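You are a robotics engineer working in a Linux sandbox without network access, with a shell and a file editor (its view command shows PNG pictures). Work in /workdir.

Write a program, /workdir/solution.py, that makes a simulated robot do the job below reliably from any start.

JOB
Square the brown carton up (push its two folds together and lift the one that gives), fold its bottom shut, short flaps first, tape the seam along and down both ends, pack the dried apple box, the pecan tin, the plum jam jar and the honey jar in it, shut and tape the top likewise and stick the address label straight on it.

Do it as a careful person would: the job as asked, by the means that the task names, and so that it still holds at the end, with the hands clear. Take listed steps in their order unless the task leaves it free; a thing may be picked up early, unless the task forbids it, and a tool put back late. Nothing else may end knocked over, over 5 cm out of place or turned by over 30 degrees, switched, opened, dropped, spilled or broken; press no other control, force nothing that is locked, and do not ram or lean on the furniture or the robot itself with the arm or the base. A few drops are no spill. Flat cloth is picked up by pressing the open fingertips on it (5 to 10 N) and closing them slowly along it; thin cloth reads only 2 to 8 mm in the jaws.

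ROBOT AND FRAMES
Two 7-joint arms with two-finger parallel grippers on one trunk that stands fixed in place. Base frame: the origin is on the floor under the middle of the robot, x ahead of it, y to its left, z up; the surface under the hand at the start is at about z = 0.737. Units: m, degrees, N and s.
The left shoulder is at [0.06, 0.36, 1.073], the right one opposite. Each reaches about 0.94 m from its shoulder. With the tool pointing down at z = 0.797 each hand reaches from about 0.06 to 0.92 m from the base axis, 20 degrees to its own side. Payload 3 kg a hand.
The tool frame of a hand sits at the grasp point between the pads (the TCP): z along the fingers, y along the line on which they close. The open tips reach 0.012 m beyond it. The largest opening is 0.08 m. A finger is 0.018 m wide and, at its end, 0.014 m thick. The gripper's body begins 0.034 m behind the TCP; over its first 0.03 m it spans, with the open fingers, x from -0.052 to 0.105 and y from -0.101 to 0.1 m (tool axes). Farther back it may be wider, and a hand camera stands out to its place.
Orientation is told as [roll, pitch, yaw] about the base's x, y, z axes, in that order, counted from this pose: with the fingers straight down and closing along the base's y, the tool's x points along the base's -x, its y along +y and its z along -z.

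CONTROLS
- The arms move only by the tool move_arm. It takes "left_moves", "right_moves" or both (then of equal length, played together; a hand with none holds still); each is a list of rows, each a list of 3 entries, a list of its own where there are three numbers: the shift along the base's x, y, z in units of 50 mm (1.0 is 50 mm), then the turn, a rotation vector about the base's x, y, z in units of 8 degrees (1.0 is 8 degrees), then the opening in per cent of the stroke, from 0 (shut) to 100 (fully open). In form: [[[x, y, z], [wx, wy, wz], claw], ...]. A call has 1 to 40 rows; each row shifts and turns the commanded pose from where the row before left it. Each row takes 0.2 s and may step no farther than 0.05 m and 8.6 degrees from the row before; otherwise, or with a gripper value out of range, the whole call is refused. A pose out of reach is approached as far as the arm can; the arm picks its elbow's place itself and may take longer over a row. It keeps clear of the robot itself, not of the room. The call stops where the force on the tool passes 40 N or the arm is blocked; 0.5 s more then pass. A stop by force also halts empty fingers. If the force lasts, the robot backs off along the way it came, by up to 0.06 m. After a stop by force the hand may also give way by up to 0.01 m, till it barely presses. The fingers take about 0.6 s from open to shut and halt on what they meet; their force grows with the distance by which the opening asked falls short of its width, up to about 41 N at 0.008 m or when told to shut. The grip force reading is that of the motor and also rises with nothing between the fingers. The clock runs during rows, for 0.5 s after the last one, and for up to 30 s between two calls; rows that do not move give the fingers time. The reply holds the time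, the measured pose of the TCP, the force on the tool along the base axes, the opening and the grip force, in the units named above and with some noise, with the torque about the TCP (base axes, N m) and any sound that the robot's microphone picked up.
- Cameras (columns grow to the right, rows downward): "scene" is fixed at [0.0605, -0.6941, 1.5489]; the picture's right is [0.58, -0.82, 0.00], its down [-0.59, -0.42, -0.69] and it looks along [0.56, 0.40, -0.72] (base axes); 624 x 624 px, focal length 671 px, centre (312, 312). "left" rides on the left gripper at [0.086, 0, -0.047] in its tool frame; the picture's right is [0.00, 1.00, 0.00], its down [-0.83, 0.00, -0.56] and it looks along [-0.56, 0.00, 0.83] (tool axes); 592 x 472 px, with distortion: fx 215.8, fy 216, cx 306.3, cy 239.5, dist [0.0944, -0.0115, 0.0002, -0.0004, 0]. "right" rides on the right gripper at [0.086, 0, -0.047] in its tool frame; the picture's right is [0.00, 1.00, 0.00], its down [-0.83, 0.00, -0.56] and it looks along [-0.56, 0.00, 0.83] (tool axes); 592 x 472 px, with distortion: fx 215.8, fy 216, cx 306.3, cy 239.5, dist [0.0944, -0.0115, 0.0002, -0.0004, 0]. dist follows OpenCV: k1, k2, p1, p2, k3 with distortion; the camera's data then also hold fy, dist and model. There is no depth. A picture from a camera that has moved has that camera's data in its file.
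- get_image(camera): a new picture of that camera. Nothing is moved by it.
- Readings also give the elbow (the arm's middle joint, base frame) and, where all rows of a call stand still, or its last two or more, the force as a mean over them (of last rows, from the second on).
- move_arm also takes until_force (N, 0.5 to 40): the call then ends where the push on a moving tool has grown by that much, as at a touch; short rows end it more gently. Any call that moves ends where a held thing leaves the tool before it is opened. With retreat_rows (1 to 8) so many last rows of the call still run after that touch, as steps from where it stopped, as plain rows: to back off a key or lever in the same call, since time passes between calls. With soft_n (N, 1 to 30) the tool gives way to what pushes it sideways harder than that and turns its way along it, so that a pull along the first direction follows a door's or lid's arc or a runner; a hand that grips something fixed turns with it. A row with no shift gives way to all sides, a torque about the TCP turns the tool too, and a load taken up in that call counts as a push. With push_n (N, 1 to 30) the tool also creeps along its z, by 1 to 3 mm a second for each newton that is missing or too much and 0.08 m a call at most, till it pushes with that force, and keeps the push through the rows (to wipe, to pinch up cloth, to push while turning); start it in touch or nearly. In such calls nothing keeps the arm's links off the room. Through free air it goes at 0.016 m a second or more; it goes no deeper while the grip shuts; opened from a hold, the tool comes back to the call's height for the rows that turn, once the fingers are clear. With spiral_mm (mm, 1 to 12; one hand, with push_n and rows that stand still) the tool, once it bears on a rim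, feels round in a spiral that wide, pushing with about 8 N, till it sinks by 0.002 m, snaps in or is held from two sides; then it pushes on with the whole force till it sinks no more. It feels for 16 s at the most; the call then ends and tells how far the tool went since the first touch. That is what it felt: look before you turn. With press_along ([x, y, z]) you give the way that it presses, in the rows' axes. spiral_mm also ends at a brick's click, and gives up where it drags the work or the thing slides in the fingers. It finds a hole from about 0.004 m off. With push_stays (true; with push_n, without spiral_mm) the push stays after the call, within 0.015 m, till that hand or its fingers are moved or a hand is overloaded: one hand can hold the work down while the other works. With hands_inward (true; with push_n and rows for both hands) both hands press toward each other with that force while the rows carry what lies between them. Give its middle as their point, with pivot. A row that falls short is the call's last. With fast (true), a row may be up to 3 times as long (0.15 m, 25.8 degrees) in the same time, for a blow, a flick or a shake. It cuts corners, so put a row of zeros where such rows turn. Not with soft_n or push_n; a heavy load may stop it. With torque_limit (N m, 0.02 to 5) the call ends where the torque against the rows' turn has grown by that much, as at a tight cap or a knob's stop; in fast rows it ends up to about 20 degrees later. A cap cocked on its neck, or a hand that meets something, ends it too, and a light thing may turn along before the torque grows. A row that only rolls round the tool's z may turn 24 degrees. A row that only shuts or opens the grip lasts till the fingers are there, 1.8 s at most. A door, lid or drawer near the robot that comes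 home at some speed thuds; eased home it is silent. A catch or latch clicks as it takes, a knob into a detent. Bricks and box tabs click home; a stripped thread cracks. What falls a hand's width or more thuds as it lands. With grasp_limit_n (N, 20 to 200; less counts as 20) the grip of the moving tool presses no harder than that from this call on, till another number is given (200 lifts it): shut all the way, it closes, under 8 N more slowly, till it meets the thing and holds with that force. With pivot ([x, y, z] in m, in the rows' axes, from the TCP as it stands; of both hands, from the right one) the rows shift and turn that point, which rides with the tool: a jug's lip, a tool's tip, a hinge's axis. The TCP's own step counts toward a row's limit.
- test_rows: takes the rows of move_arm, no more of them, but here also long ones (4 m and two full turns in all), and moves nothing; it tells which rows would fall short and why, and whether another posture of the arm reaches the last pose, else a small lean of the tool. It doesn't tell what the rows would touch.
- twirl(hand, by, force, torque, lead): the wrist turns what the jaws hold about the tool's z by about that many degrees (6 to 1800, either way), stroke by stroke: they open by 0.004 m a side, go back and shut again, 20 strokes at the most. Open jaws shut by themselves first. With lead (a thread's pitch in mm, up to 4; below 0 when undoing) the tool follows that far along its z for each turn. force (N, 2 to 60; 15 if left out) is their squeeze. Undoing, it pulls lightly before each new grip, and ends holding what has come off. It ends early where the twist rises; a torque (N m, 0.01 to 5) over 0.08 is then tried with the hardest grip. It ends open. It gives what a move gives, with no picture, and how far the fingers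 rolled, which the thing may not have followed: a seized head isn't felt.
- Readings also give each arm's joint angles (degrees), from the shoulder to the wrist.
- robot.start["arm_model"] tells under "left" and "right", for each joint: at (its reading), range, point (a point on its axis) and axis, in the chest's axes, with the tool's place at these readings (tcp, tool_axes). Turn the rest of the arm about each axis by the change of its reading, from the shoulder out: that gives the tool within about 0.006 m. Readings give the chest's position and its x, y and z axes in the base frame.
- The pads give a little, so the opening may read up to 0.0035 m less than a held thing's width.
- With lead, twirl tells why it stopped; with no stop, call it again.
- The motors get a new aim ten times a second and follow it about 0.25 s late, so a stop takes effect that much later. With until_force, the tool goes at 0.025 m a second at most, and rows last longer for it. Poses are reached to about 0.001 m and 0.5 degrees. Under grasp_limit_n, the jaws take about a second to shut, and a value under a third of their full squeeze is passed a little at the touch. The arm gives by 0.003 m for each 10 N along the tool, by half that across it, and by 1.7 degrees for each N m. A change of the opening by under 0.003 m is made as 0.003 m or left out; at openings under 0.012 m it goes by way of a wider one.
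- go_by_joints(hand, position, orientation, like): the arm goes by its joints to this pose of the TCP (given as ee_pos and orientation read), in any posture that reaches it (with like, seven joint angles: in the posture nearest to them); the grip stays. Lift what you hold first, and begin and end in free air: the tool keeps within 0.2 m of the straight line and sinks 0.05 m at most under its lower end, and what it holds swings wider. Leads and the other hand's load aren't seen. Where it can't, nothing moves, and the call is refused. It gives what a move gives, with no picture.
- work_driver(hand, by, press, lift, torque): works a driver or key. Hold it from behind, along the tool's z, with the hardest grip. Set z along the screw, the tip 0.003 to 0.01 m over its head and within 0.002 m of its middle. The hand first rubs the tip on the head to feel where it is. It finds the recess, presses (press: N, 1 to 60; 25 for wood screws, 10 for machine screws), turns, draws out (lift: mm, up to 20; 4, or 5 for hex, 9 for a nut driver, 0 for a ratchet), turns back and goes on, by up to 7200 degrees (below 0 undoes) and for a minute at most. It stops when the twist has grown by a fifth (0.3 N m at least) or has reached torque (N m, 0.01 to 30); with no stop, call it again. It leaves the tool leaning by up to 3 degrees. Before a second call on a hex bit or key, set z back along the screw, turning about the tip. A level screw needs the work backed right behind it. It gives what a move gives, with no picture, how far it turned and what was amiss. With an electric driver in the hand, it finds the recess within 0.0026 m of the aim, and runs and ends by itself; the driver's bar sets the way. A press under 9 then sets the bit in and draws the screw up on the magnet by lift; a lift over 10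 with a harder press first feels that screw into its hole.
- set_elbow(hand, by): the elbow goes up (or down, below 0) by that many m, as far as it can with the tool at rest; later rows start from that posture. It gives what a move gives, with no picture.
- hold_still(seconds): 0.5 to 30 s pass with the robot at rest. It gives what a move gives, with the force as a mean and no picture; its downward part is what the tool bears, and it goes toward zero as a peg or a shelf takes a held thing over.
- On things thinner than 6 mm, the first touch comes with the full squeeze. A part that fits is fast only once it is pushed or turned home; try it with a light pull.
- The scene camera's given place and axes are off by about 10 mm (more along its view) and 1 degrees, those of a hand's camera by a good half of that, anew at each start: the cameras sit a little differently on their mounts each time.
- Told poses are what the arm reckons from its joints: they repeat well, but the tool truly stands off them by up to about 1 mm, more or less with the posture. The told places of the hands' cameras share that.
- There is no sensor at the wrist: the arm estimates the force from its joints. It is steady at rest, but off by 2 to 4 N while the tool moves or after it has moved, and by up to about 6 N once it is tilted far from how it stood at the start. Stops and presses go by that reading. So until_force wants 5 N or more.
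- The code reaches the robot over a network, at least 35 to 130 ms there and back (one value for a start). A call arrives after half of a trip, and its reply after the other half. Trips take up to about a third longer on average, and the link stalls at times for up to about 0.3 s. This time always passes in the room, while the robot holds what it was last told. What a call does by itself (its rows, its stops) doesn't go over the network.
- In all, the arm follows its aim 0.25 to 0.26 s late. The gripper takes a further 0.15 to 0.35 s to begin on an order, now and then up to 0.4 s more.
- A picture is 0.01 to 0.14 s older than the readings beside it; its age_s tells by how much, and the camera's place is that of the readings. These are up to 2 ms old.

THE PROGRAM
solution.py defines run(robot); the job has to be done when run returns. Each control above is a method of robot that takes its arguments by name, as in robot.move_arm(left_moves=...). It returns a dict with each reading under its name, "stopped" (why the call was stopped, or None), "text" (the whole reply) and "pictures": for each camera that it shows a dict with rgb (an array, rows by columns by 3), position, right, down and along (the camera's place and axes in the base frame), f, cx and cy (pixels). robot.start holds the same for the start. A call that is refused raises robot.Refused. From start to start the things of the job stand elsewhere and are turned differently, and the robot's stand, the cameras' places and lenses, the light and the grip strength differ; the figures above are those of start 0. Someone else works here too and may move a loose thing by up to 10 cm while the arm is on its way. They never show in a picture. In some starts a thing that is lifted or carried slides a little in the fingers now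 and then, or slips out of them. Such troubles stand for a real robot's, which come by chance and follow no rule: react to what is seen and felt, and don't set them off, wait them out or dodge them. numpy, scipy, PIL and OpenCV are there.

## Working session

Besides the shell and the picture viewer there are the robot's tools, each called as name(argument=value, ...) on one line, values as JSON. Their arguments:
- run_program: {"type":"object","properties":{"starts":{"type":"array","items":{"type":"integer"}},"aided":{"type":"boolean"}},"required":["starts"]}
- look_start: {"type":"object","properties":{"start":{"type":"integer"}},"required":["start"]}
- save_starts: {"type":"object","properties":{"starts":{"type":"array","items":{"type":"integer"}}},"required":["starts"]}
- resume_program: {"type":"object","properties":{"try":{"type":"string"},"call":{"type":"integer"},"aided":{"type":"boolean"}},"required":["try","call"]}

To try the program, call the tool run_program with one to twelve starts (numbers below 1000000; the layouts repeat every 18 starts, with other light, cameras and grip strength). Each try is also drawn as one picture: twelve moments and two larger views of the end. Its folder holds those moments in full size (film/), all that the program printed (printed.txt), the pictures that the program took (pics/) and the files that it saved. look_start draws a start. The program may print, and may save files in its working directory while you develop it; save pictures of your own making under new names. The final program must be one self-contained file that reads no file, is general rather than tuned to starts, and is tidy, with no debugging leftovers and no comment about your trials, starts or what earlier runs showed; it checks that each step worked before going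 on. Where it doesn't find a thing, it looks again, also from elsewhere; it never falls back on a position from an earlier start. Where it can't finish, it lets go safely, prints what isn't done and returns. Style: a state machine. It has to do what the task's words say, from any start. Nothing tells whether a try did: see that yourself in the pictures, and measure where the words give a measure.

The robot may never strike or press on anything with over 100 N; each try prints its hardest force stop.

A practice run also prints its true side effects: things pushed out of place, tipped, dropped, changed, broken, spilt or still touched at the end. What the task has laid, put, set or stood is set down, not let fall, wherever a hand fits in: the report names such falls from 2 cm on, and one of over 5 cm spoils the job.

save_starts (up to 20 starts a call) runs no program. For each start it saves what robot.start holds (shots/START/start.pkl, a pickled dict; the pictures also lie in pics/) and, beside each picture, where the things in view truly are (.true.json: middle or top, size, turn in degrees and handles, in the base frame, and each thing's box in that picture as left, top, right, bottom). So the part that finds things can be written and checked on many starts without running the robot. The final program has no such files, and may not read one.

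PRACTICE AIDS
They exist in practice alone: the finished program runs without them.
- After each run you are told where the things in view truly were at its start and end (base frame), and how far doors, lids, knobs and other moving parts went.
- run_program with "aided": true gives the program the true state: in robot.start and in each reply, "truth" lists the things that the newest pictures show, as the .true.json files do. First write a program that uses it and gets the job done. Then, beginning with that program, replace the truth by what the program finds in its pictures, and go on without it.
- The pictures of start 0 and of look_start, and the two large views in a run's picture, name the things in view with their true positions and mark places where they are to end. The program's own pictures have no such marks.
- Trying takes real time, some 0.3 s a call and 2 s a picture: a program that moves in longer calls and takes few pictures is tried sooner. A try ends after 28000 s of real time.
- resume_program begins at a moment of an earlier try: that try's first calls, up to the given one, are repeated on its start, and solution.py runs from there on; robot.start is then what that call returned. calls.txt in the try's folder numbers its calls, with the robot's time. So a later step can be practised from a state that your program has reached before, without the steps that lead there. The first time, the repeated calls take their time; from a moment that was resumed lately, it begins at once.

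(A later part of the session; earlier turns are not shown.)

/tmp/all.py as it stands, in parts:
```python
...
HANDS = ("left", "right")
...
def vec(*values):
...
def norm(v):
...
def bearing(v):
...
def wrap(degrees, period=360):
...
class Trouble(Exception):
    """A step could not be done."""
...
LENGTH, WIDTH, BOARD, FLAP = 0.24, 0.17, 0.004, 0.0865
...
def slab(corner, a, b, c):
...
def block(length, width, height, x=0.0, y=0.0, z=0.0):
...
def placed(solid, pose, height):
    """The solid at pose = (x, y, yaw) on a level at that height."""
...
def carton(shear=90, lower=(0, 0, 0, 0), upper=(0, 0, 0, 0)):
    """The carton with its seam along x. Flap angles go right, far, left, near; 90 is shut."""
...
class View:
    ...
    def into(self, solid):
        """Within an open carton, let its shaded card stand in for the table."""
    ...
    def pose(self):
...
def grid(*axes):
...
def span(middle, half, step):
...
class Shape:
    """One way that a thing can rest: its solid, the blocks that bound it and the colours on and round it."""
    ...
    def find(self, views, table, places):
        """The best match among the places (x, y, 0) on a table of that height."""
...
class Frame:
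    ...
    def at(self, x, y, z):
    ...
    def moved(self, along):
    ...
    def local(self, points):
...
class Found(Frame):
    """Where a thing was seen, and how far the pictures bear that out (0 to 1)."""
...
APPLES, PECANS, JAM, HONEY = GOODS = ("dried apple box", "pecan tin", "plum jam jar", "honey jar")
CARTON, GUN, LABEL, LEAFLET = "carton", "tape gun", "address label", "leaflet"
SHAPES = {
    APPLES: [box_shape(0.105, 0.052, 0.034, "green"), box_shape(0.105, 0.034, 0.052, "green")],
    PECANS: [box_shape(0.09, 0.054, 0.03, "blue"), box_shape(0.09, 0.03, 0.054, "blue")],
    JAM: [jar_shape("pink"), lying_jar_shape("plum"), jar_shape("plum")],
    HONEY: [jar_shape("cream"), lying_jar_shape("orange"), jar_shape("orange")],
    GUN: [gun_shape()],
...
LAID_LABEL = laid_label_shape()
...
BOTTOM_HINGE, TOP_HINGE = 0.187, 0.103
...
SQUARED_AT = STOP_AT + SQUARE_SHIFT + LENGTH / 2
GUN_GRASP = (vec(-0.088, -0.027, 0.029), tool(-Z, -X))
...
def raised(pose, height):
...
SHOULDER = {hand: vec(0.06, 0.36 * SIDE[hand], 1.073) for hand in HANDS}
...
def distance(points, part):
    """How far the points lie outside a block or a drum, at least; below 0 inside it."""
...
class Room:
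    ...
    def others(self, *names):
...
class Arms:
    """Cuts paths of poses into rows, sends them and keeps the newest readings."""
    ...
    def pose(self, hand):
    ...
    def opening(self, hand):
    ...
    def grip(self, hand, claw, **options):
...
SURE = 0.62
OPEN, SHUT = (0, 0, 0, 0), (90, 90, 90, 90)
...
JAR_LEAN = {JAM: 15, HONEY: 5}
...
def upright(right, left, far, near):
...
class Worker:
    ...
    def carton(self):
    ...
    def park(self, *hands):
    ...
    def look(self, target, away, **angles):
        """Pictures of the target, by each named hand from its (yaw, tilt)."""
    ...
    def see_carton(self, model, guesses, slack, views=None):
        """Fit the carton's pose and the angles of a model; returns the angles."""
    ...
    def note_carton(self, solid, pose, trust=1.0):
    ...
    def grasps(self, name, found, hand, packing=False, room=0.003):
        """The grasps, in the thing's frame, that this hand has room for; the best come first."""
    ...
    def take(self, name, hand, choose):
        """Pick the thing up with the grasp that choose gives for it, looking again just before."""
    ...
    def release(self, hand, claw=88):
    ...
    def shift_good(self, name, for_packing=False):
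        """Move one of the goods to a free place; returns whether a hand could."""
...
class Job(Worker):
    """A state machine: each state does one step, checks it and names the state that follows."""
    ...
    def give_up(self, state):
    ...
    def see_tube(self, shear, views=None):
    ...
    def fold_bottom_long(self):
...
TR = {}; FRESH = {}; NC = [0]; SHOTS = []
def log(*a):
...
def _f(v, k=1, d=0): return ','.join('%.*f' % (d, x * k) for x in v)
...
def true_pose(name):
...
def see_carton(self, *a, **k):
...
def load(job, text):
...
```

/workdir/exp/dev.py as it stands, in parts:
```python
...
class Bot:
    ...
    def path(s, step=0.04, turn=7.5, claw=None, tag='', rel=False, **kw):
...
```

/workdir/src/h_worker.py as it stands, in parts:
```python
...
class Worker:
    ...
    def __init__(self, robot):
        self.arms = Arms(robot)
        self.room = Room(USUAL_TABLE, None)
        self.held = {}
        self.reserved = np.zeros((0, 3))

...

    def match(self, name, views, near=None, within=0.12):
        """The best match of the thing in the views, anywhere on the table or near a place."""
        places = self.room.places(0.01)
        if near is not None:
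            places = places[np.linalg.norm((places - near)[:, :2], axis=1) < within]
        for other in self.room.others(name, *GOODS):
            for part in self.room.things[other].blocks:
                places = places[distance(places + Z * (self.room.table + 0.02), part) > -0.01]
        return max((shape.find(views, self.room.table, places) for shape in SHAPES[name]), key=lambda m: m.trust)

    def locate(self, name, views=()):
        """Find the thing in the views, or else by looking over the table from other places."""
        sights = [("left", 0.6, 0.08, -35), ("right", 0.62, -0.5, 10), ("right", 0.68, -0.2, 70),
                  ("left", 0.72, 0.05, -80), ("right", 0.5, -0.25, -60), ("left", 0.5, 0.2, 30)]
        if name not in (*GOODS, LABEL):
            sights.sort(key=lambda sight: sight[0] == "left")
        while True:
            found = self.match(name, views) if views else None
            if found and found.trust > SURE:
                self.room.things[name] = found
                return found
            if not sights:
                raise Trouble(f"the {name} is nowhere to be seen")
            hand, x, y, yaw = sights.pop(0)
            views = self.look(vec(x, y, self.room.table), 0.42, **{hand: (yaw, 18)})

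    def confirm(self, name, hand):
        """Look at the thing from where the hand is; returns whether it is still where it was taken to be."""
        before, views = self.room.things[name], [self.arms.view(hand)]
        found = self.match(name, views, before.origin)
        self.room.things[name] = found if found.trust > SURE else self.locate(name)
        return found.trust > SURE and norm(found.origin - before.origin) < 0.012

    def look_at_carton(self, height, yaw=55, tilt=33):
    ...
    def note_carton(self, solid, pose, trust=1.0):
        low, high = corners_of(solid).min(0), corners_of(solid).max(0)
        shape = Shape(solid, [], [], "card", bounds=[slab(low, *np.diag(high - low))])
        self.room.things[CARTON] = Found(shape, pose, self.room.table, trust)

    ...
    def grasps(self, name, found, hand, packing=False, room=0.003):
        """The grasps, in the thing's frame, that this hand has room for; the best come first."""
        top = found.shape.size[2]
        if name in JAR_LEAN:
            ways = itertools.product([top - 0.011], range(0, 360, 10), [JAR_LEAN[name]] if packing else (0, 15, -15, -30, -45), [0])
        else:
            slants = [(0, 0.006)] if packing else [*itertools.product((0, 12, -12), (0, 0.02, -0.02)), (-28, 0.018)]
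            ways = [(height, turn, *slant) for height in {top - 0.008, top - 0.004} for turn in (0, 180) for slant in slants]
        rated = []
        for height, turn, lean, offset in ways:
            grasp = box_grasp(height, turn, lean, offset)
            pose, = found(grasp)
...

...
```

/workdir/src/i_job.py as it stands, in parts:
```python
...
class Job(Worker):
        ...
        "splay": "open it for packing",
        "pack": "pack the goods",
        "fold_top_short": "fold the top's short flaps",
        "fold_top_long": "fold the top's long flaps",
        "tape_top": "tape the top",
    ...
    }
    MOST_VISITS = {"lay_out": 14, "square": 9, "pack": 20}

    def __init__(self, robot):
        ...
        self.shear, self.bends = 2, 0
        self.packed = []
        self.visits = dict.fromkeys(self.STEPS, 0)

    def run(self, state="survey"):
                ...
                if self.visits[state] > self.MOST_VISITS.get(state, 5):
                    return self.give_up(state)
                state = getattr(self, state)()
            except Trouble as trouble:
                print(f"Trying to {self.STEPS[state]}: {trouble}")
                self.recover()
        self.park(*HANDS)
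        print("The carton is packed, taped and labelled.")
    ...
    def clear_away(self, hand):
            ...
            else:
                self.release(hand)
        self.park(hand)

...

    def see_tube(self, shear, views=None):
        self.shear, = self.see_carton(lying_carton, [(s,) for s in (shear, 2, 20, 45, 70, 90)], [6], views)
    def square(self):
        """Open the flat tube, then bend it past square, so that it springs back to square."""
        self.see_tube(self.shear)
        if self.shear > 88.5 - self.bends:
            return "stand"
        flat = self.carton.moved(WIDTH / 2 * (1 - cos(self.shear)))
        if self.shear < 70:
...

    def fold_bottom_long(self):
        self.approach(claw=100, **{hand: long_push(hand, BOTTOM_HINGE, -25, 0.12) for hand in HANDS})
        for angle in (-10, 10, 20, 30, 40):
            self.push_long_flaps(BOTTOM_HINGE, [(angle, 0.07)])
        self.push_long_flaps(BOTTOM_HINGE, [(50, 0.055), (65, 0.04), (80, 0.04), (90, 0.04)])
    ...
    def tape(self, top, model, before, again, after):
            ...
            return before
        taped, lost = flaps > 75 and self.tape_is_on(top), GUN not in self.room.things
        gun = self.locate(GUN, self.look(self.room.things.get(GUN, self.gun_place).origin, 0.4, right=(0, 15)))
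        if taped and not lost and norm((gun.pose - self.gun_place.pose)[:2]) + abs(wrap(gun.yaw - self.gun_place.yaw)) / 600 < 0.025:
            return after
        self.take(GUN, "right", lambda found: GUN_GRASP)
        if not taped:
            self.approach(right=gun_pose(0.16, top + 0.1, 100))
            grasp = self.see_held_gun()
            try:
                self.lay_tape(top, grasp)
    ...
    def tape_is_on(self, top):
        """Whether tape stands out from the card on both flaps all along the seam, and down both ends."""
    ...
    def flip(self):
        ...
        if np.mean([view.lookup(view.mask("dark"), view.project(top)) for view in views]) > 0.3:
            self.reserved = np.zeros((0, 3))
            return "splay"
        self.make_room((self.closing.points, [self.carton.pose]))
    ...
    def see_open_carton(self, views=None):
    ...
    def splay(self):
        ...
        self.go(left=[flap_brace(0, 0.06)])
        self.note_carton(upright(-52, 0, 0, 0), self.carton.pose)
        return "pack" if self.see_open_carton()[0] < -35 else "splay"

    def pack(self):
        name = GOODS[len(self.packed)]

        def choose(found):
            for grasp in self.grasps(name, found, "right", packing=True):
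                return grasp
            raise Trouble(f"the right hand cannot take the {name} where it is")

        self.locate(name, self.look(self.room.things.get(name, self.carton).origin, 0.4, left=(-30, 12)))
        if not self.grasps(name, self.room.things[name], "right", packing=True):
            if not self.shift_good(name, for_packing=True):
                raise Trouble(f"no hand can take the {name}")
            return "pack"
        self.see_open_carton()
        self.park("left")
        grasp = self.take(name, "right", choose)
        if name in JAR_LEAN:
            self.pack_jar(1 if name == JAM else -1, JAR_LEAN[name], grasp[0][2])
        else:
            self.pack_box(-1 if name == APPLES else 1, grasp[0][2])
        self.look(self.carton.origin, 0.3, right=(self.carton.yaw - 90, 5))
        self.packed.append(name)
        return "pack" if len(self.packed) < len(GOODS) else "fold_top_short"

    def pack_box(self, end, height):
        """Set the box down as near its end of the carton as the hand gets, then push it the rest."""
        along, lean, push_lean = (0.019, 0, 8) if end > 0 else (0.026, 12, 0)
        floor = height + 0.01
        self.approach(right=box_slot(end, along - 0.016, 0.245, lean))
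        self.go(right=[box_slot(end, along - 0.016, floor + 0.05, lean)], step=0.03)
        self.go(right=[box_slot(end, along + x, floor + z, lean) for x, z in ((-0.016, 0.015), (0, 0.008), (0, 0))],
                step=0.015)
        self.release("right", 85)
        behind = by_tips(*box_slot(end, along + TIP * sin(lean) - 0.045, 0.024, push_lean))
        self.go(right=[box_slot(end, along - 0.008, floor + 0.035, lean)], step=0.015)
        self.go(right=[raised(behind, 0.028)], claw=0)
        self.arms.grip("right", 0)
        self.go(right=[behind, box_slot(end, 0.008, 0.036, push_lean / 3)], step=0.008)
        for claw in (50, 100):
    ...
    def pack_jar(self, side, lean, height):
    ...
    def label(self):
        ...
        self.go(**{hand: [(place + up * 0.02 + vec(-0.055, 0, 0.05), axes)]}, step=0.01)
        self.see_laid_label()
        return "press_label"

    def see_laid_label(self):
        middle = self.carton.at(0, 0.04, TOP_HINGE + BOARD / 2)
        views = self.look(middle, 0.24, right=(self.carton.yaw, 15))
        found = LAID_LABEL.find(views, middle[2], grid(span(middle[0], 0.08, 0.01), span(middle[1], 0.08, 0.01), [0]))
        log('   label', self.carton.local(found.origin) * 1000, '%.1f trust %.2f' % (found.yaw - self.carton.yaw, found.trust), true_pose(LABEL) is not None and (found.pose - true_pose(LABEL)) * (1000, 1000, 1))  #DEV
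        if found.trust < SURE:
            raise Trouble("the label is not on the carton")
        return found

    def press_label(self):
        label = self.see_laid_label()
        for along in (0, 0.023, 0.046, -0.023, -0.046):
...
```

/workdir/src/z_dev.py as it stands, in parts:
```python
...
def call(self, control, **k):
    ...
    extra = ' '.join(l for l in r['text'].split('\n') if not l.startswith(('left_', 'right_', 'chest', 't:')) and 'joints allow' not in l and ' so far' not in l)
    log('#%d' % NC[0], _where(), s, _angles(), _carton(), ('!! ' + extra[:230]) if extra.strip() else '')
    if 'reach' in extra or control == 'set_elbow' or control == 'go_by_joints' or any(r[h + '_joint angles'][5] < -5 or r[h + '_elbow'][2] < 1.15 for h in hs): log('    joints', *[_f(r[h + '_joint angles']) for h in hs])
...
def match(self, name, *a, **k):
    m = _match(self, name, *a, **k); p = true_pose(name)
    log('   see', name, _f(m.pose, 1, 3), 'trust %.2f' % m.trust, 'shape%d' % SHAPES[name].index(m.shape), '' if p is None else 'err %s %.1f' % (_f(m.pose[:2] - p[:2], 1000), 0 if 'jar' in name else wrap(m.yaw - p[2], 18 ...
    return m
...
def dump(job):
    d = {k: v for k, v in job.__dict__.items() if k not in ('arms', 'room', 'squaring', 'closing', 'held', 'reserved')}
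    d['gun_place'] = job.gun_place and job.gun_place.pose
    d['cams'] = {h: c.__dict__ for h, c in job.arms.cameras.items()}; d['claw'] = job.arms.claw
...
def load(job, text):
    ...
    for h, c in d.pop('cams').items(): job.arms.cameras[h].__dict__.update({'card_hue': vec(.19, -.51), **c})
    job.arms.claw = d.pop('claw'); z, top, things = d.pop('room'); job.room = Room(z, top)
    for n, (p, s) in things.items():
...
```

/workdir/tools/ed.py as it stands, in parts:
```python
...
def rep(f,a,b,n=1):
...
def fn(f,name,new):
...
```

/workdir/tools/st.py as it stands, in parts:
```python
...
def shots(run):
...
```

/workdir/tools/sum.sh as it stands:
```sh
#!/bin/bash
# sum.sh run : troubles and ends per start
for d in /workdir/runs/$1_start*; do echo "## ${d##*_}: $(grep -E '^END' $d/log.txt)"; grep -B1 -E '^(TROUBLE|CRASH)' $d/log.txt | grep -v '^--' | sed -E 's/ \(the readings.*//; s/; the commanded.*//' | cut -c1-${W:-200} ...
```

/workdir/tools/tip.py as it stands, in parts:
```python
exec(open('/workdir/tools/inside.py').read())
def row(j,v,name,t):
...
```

```bash
cd /workdir && cat > /tmp/e.py <<'E'
import sys; sys.path.insert(0,'/workdir/tools')
from ed import *
rep('h','''        self.held = {}
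''','''        self.held, self.packed, self.packing = {}, [], False
''')
rep('i','''        self.packed = []
''','')
fn('h','match','''
    def match(self, name, views, near=None, within=0.12):
        """The best match of the thing in the views, anywhere on the table or near a place."""
        places = self.room.places(0.01)
        if near is not None:
            places = places[np.linalg.norm((places - near)[:, :2], axis=1) < within]
        for other in self.room.others(name, *GOODS[len(self.packed):]):
            for part in self.room.things[other].blocks:
                places = places[distance(places + Z * (self.room.table + 0.02), part) > -0.008]
        for view in views if self.packing else ():
            view.into(placed([block(LENGTH, WIDTH, 0, z=TOP_HINGE)], self.carton.pose, self.room.table))
        upright, *tipped = (shape.find(views, self.room.table, places) for shape in SHAPES[name])
        for found in tipped:
            found.trust *= 0.88
        return max([upright, *tipped], key=lambda found: found.trust)
''')
fn('h','locate','''
    def locate(self, name, views=()):
        """Find the thing in the views, or else by looking where it was and then all over the table."""
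        sights = [("left", 0.6, 0.08, -35), ("right", 0.62, -0.5, 10), ("right", 0.68, -0.2, 70),
                  ("left", 0.72, 0.05, -80), ("right", 0.5, -0.25, -60), ("left", 0.5, 0.2, 30)]
        if name not in (*GOODS, LABEL):
            sights.sort(key=lambda sight: sight[0] == "left")
        if self.packing:
            sights.insert(0, ("right", *self.carton.pose - Z * 90))
        if name in self.room.things:
            place = self.room.things[name].origin
            hand = min(HANDS, key=lambda hand: norm(place + 0.15 * Y - SHOULDER[hand]))
            sights.insert(0, (hand, *place[:2], bearing(place - SHOULDER[hand])))
        while True:
            found = self.match(name, views) if views else None
            if found and found.trust > SURE:
                self.room.things[name] = found
                return found
            if not sights:
                raise Trouble(f"the {name} is nowhere to be seen")
            hand, x, y, yaw = sights.pop(0)
            views = self.look(vec(x, y, self.room.table), 0.38, **{hand: (yaw, 10)})
''')
rep('h','''        shape = Shape(solid, [], [], "card", bounds=[slab(low, *np.diag(high - low))])
''','''        shape = Shape(solid, [], [], "card", bounds=solid if self.packing else [slab(low, *np.diag(high - low))])
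''')
rep('h','''        return found.trust > SURE and norm(found.origin - before.origin) < 0.012
''','''        return found.trust > SURE and found.shape is before.shape and norm(found.origin - before.origin) < 0.012
''')
rep('h','''        top = found.shape.size[2]
        if name in JAR_LEAN:
            ways = itertools.product([top - 0.011], range(0, 360, 10), [JAR_LEAN[name]] if packing else (0, 15, -15, -30, -45), [0])
        else:
            slants = [(0, 0.006)] if packing else [*itertools.product((0, 12, -12), (0, 0.02, -0.02)), (-28, 0.018)]
            ways = [(height, turn, *slant) for height in {top - 0.008, top - 0.004} for turn in (0, 180) for slant in slants]
        rated = []
        for height, turn, lean, offset in ways:
''','''        top, is_round = found.shape.size[2], len(found.shape.turns) == 1
        if name in JAR_LEAN:
            heights = [top - (0.011 if is_round else 0.02)]
            slants = [(lean, 0) for lean in ([JAR_LEAN[name]] if packing else (0, 7, 15, -15, -30, -45))]
        else:
            heights = [top - 0.008, top - 0.004]
            slants = [(0, 0.006)] if packing else [*itertools.product((0, 12, -12), span(0, 0.02, 0.01)), (-28, 0.018)]
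        rated = []
        for height, turn, (lean, offset) in itertools.product(heights, range(0, 360, 10 if is_round else 180), slants):
''')
rep('i','''                self.release(hand)
''','''                name, found, _ = self.release(hand)
                below = [*self.arms.pose(hand)[0][:2], found.yaw]
                self.room.things[name] = Found(found.shape, below, self.room.table, 0)
''')
rep('i','''        taped, lost = flaps > 75 and self.tape_is_on(top), GUN not in self.room.things
        gun = self.locate(GUN, self.look(self.room.things.get(GUN, self.gun_place).origin, 0.4, right=(0, 15)))
''','''        taped, lost = flaps > 75 and self.tape_is_on(top), not self.room.things[GUN].trust
        gun = self.locate(GUN)
''')
rep('i','''            self.reserved = np.zeros((0, 3))
            return "splay"''','''            return "splay"''')
rep('i','''        self.note_carton(upright(-52, 0, 0, 0), self.carton.pose)
        return "pack" if self.see_open_carton()[0] < -35 else "splay"
''','''        self.packing = True
        self.reserved, = placed([grid(span(0, 0.14, 0.02), span(0, 0.1, 0.02), [0.01])], self.carton.pose, self.room.table)
        self.note_carton(upright(-52, 0, 0, 0), self.carton.pose)
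        return "pack" if self.see_open_carton()[0] < -35 else "splay"
''')
fn('i','pack','''
    def pack(self):
        """Pack the next of the goods. One that has slipped into the carton is taken out again if it can be."""
        name = GOODS[len(self.packed)]

        def choose(found):
            for grasp in self.grasps(name, found, "right", packing=True, room=0):
                return grasp
            raise Trouble(f"the right hand cannot take the {name} where it is")

        found = self.locate(name)
        if self.is_inside(found) or not self.grasps(name, found, "right", packing=True):
            if self.shift_good(name, for_packing=True):
                return "pack"
            if self.is_inside(found):
                return "check_packed"
            raise Trouble(f"no hand can take the {name}")
        self.see_open_carton()
        self.park("left")
        grasp = self.take(name, "right", choose)
        if name in JAR_LEAN:
            self.pack_jar(1 if name == JAM else -1, JAR_LEAN[name], grasp[0][2])
        else:
            self.pack_box(-1 if name == APPLES else 1, grasp[0][2])
        return "check_packed"

    def check_packed(self):
        name = GOODS[len(self.packed)]
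        found = self.match(name, self.look(self.carton.origin, 0.3, right=(self.carton.yaw - 90, 5)), self.carton.origin)
        if found.trust > 0.45 and self.is_inside(found):
            self.room.things[name] = found
            self.packed.append(name)
        self.packing = len(self.packed) < len(GOODS)
        return "pack" if self.packing else "fold_top_short"

    def is_inside(self, found):
        return distance(self.carton.local(found.origin), block(LENGTH, WIDTH, 1, z=-0.5)) < 0
''')
rep('i','''        "pack": "pack the goods",
''','''        "pack": "pack the goods",
        "check_packed": "see that they are all in",
''')
rep('i','''"pack": 20}''','''"pack": 20, "check_packed": 10}''')
E
python3 /tmp/e.py; grep -n "def make_room" -A16 src/i_job.py | head -3
```

```text
147:    def make_room(self, *uses):
148-        """Move the goods out of the room that sweeps need at their spots, and from where they would be cut off."""
149-        room = self.room
```

```bash
cd /workdir && cat > tools/nudge.py <<'E'
import pickle,numpy as np,glob,re,sys
for f in sorted(glob.glob('/workdir/runs/%s*/shots.pkl'%(sys.argv[1] if len(sys.argv)>1 else ''))):
    L={}
    for l in open(f.replace('shots.pkl','log.txt')):
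        m=re.match(r'#(\d+) (\S+)',l)
        if m: L[int(m[1])]=m[2]
    last={}; fh=open(f,'rb')
    while True:
        try: s=pickle.load(fh)
        except EOFError: break
        for k,t in s['T'].items():
            if 'centre' not in t or ('carton' in k and k!='brown carton'): continue
            if k in last:
                n,c=last[k]; d=np.linalg.norm(np.array(t['centre'])-c)
                tags={L.get(i) for i in range(n,s['n'])}
                if d>.015 and not tags&{'take','put','slide','fold','open_tube','bend_tube','turn','turn_in_clamp','label','lay_out','lead'}: print(f.split('/')[3],k,n,s['n'],'%.3f'%d,s['state'],[t for t in tags if t not in('pic',None)])
            last[k]=s['n'],t['centre']
E
python3 tools/nudge.py | cut -c1-170; for d in runs/068_*; do grep -A3 -m1 '== turn' $d/log.txt | grep -o -E '[lr]bf[0-9]+' | tr '\n' ' '; done
```

```text
049_start15 plum jam jar 67 70 0.098 lay_out ['>take', '>park']
050_start3 brown carton 85 95 0.015 square ['lift', 'shear_tube', 'square', '>look', '>square', '>park']
059_start15 plum jam jar 43 46 0.016 lay_out ['>take']
060_start17 brown carton 122 133 0.017 square ['lift', 'shear_tube', 'square', '>look', '>square', '>park']
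068_start1072 pecan tin 285 287 0.069 pack ['>take']
068_start1072 pecan tin 287 289 0.025 pack ['>look']
rbf87 rbf88 lbf88 rbf88 rbf88 lbf88 rbf88 rbf88 rbf88 lbf88 rbf88 
```

```bash
cd /workdir && cat > /tmp/e.py <<'E'
import sys; sys.path.insert(0,'/workdir/tools')
from ed import *
rep('i','raised(behind, 0.028)','raised(behind, height + 0.003)')
rep('i','''                    return self.give_up(state)
                state = getattr(self, state)()
            except Trouble as trouble:
''','''                    return self.give_up(state)
                if self.held:
                    raise Trouble("a hand is not free")
                state = getattr(self, state)()
            except (Trouble, ValueError) as trouble:
''')
rep('i','''        self.take(GUN, "right", lambda found: GUN_GRASP)
''','''        self.take(GUN, "right", lambda found: GUN_GRASP)
        moved_by_others = norm(self.held["right"][1].origin - gun.origin) > 0.03 and not lost
        if moved_by_others:
            self.gun_place = self.held["right"][1]
''')
rep('i','''    def fold_bottom_long(self):
''','''    def fold_bottom_long(self):
        if self.visits["fold_bottom_long"] > 1:
            self.see_carton(bottom_up, [(0, 0, 87), (53, 53, 87)], (6, 6, 2))
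''')
rep('i','''        self.see_tube(self.shear)
        if self.shear > 88.5 - self.bends:
            return "stand"
''','''        self.shear, = self.see_carton(lying_carton, [(shear,) for shear in (self.shear, 2, 20, 45, 70, 90)], [6])
        if self.shear > 88.5 - self.bends:
            return "stand"
        if self.shear < 6 and norm((self.carton.moved(SQUARED_AT).pose - self.squared)[:2]) > 0.025:
            return "lay_out"
''')
fn('i','see_tube','')
fn('i','see_open_carton','''
    def see_open_carton(self):
        return self.see_carton(upright, [(-52, 0, 0, 0), OPEN], (8, 4, 3, 3))
''')
fn('i','see_laid_label','''
    def see_laid_label(self):
        middle = self.carton.at(0, 0.04, TOP_HINGE + BOARD / 2)
        places = grid(span(middle[0], 0.08, 0.01), span(middle[1], 0.08, 0.01), [0])
        for yaw in (0, 70, -70):
            found = LAID_LABEL.find(self.look(middle, 0.24, right=(self.carton.yaw + yaw, 15)), middle[2], places)
            log('   label', self.carton.local(found.origin) * 1000, '%.1f trust %.2f' % (found.yaw - self.carton.yaw, found.trust), true_pose(LABEL) is not None and (found.pose - true_pose(LABEL)) * (1000, 1000, 1))  #DEV
            if found.trust > SURE:
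                return found
        raise Trouble("the label is not on the carton")
''')
E
python3 /tmp/e.py; cat > exp/slip.py <<'E'

SL = {'n': 0, 'max': 4, 'rng': None, 'job': None, 'p': .012, 'pin': .05, 'names': GOODS}
_init = Job.__init__
def init(self, robot):
    _init(self, robot); SL['job'] = self; SL['rng'] = np.random.default_rng(int(1e5 * abs(robot.start['left_ee_pos'][1])) + SL.get('seed', 0))
Job.__init__ = init
_c2 = Arms.call
def call2(self, control, **k):
    j = SL['job']
    if control == 'move_arm' and SL['n'] < SL['max'] and 'until_force' not in k and 'grasp_limit_n' not in k:
        for h, (name, f, g) in j.held.items():
            rows = k.get(h + '_moves')
            if not rows or name not in SL['names'] or len(rows) < 3: continue
            p = self.pose(h)[0].copy()
            for i, r in enumerate(rows):
                p += vec(*r[0]) * .05
                over = j.packing and np.all(np.abs(j.carton.local(p)[:2]) < (.1, .06))
                if SL['rng'].random() < (SL['pin'] if over else SL['p']):
                    SL['n'] += 1; w = min(100, (self.opening(h) + .012) / .0008)
                    r = _c2(self, control, **{h + '_moves': rows[:max(0, i - 1)] + [[a, b, w] for a, b, _ in rows[max(0, i - 1):i + 3]]}, grasp_limit_n=200)
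                    t = TR.get({GUN: 'red tape gun'}.get(name, name)); log('SLIP', name, _f(p, 1000), 'over' if over else '')
                    self.grip(h, 0) if 0 else None
                    return {**r, 'stopped': 'the held thing left the tool'}
    return _c2(self, control, **k)
Arms.call = call2
E
python3 - <<'E'
import sys; sys.path.insert(0,'/workdir/tools')
from ed import *
rep('z',"""0 if 'jar' in name else wrap(m.yaw - p[2], 180)))""","""0 if 'jar' in name else wrap(m.yaw - p[2], 180)), 'tilt%d' % TR[name]['tilt'] if TR.get(name, {}).get('tilt', 0) > 5 and name != LEAFLET else '')""")
rep('z',"""    job.arms.claw = d.pop('claw');""","""    job.packing = d.get('packing', False); job.reserved = d.pop('res', job.reserved)
    job.arms.claw = d.pop('claw');""")
rep('z',"""    d['gun_place'] = job.gun_place and""","""    if job.packing: d['res'] = job.reserved
    d['gun_place'] = job.gun_place and""")
rep('z',"""('!! ' + extra[:230]) if extra.strip() else '')""","""('!! ' + extra[:230]) if extra.strip() and control != 'set_elbow' else '', '' if control in ('move_arm', 'hold_still') else control.upper())""")
E
sed -i 's/\^(TROUBLE|CRASH)/^(TROUBLE|CRASH)/' tools/sum.sh; cat >> tools/sum.sh <<'E'
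grep -H -E 'leant|was blocked' /workdir/runs/$1_start*/log.txt | sed 's/.*_start//' | cut -c1-200 | head -8
E
tools/build.sh dev MAXT=8 +exp/slip.py
```

```text
(no output)
```

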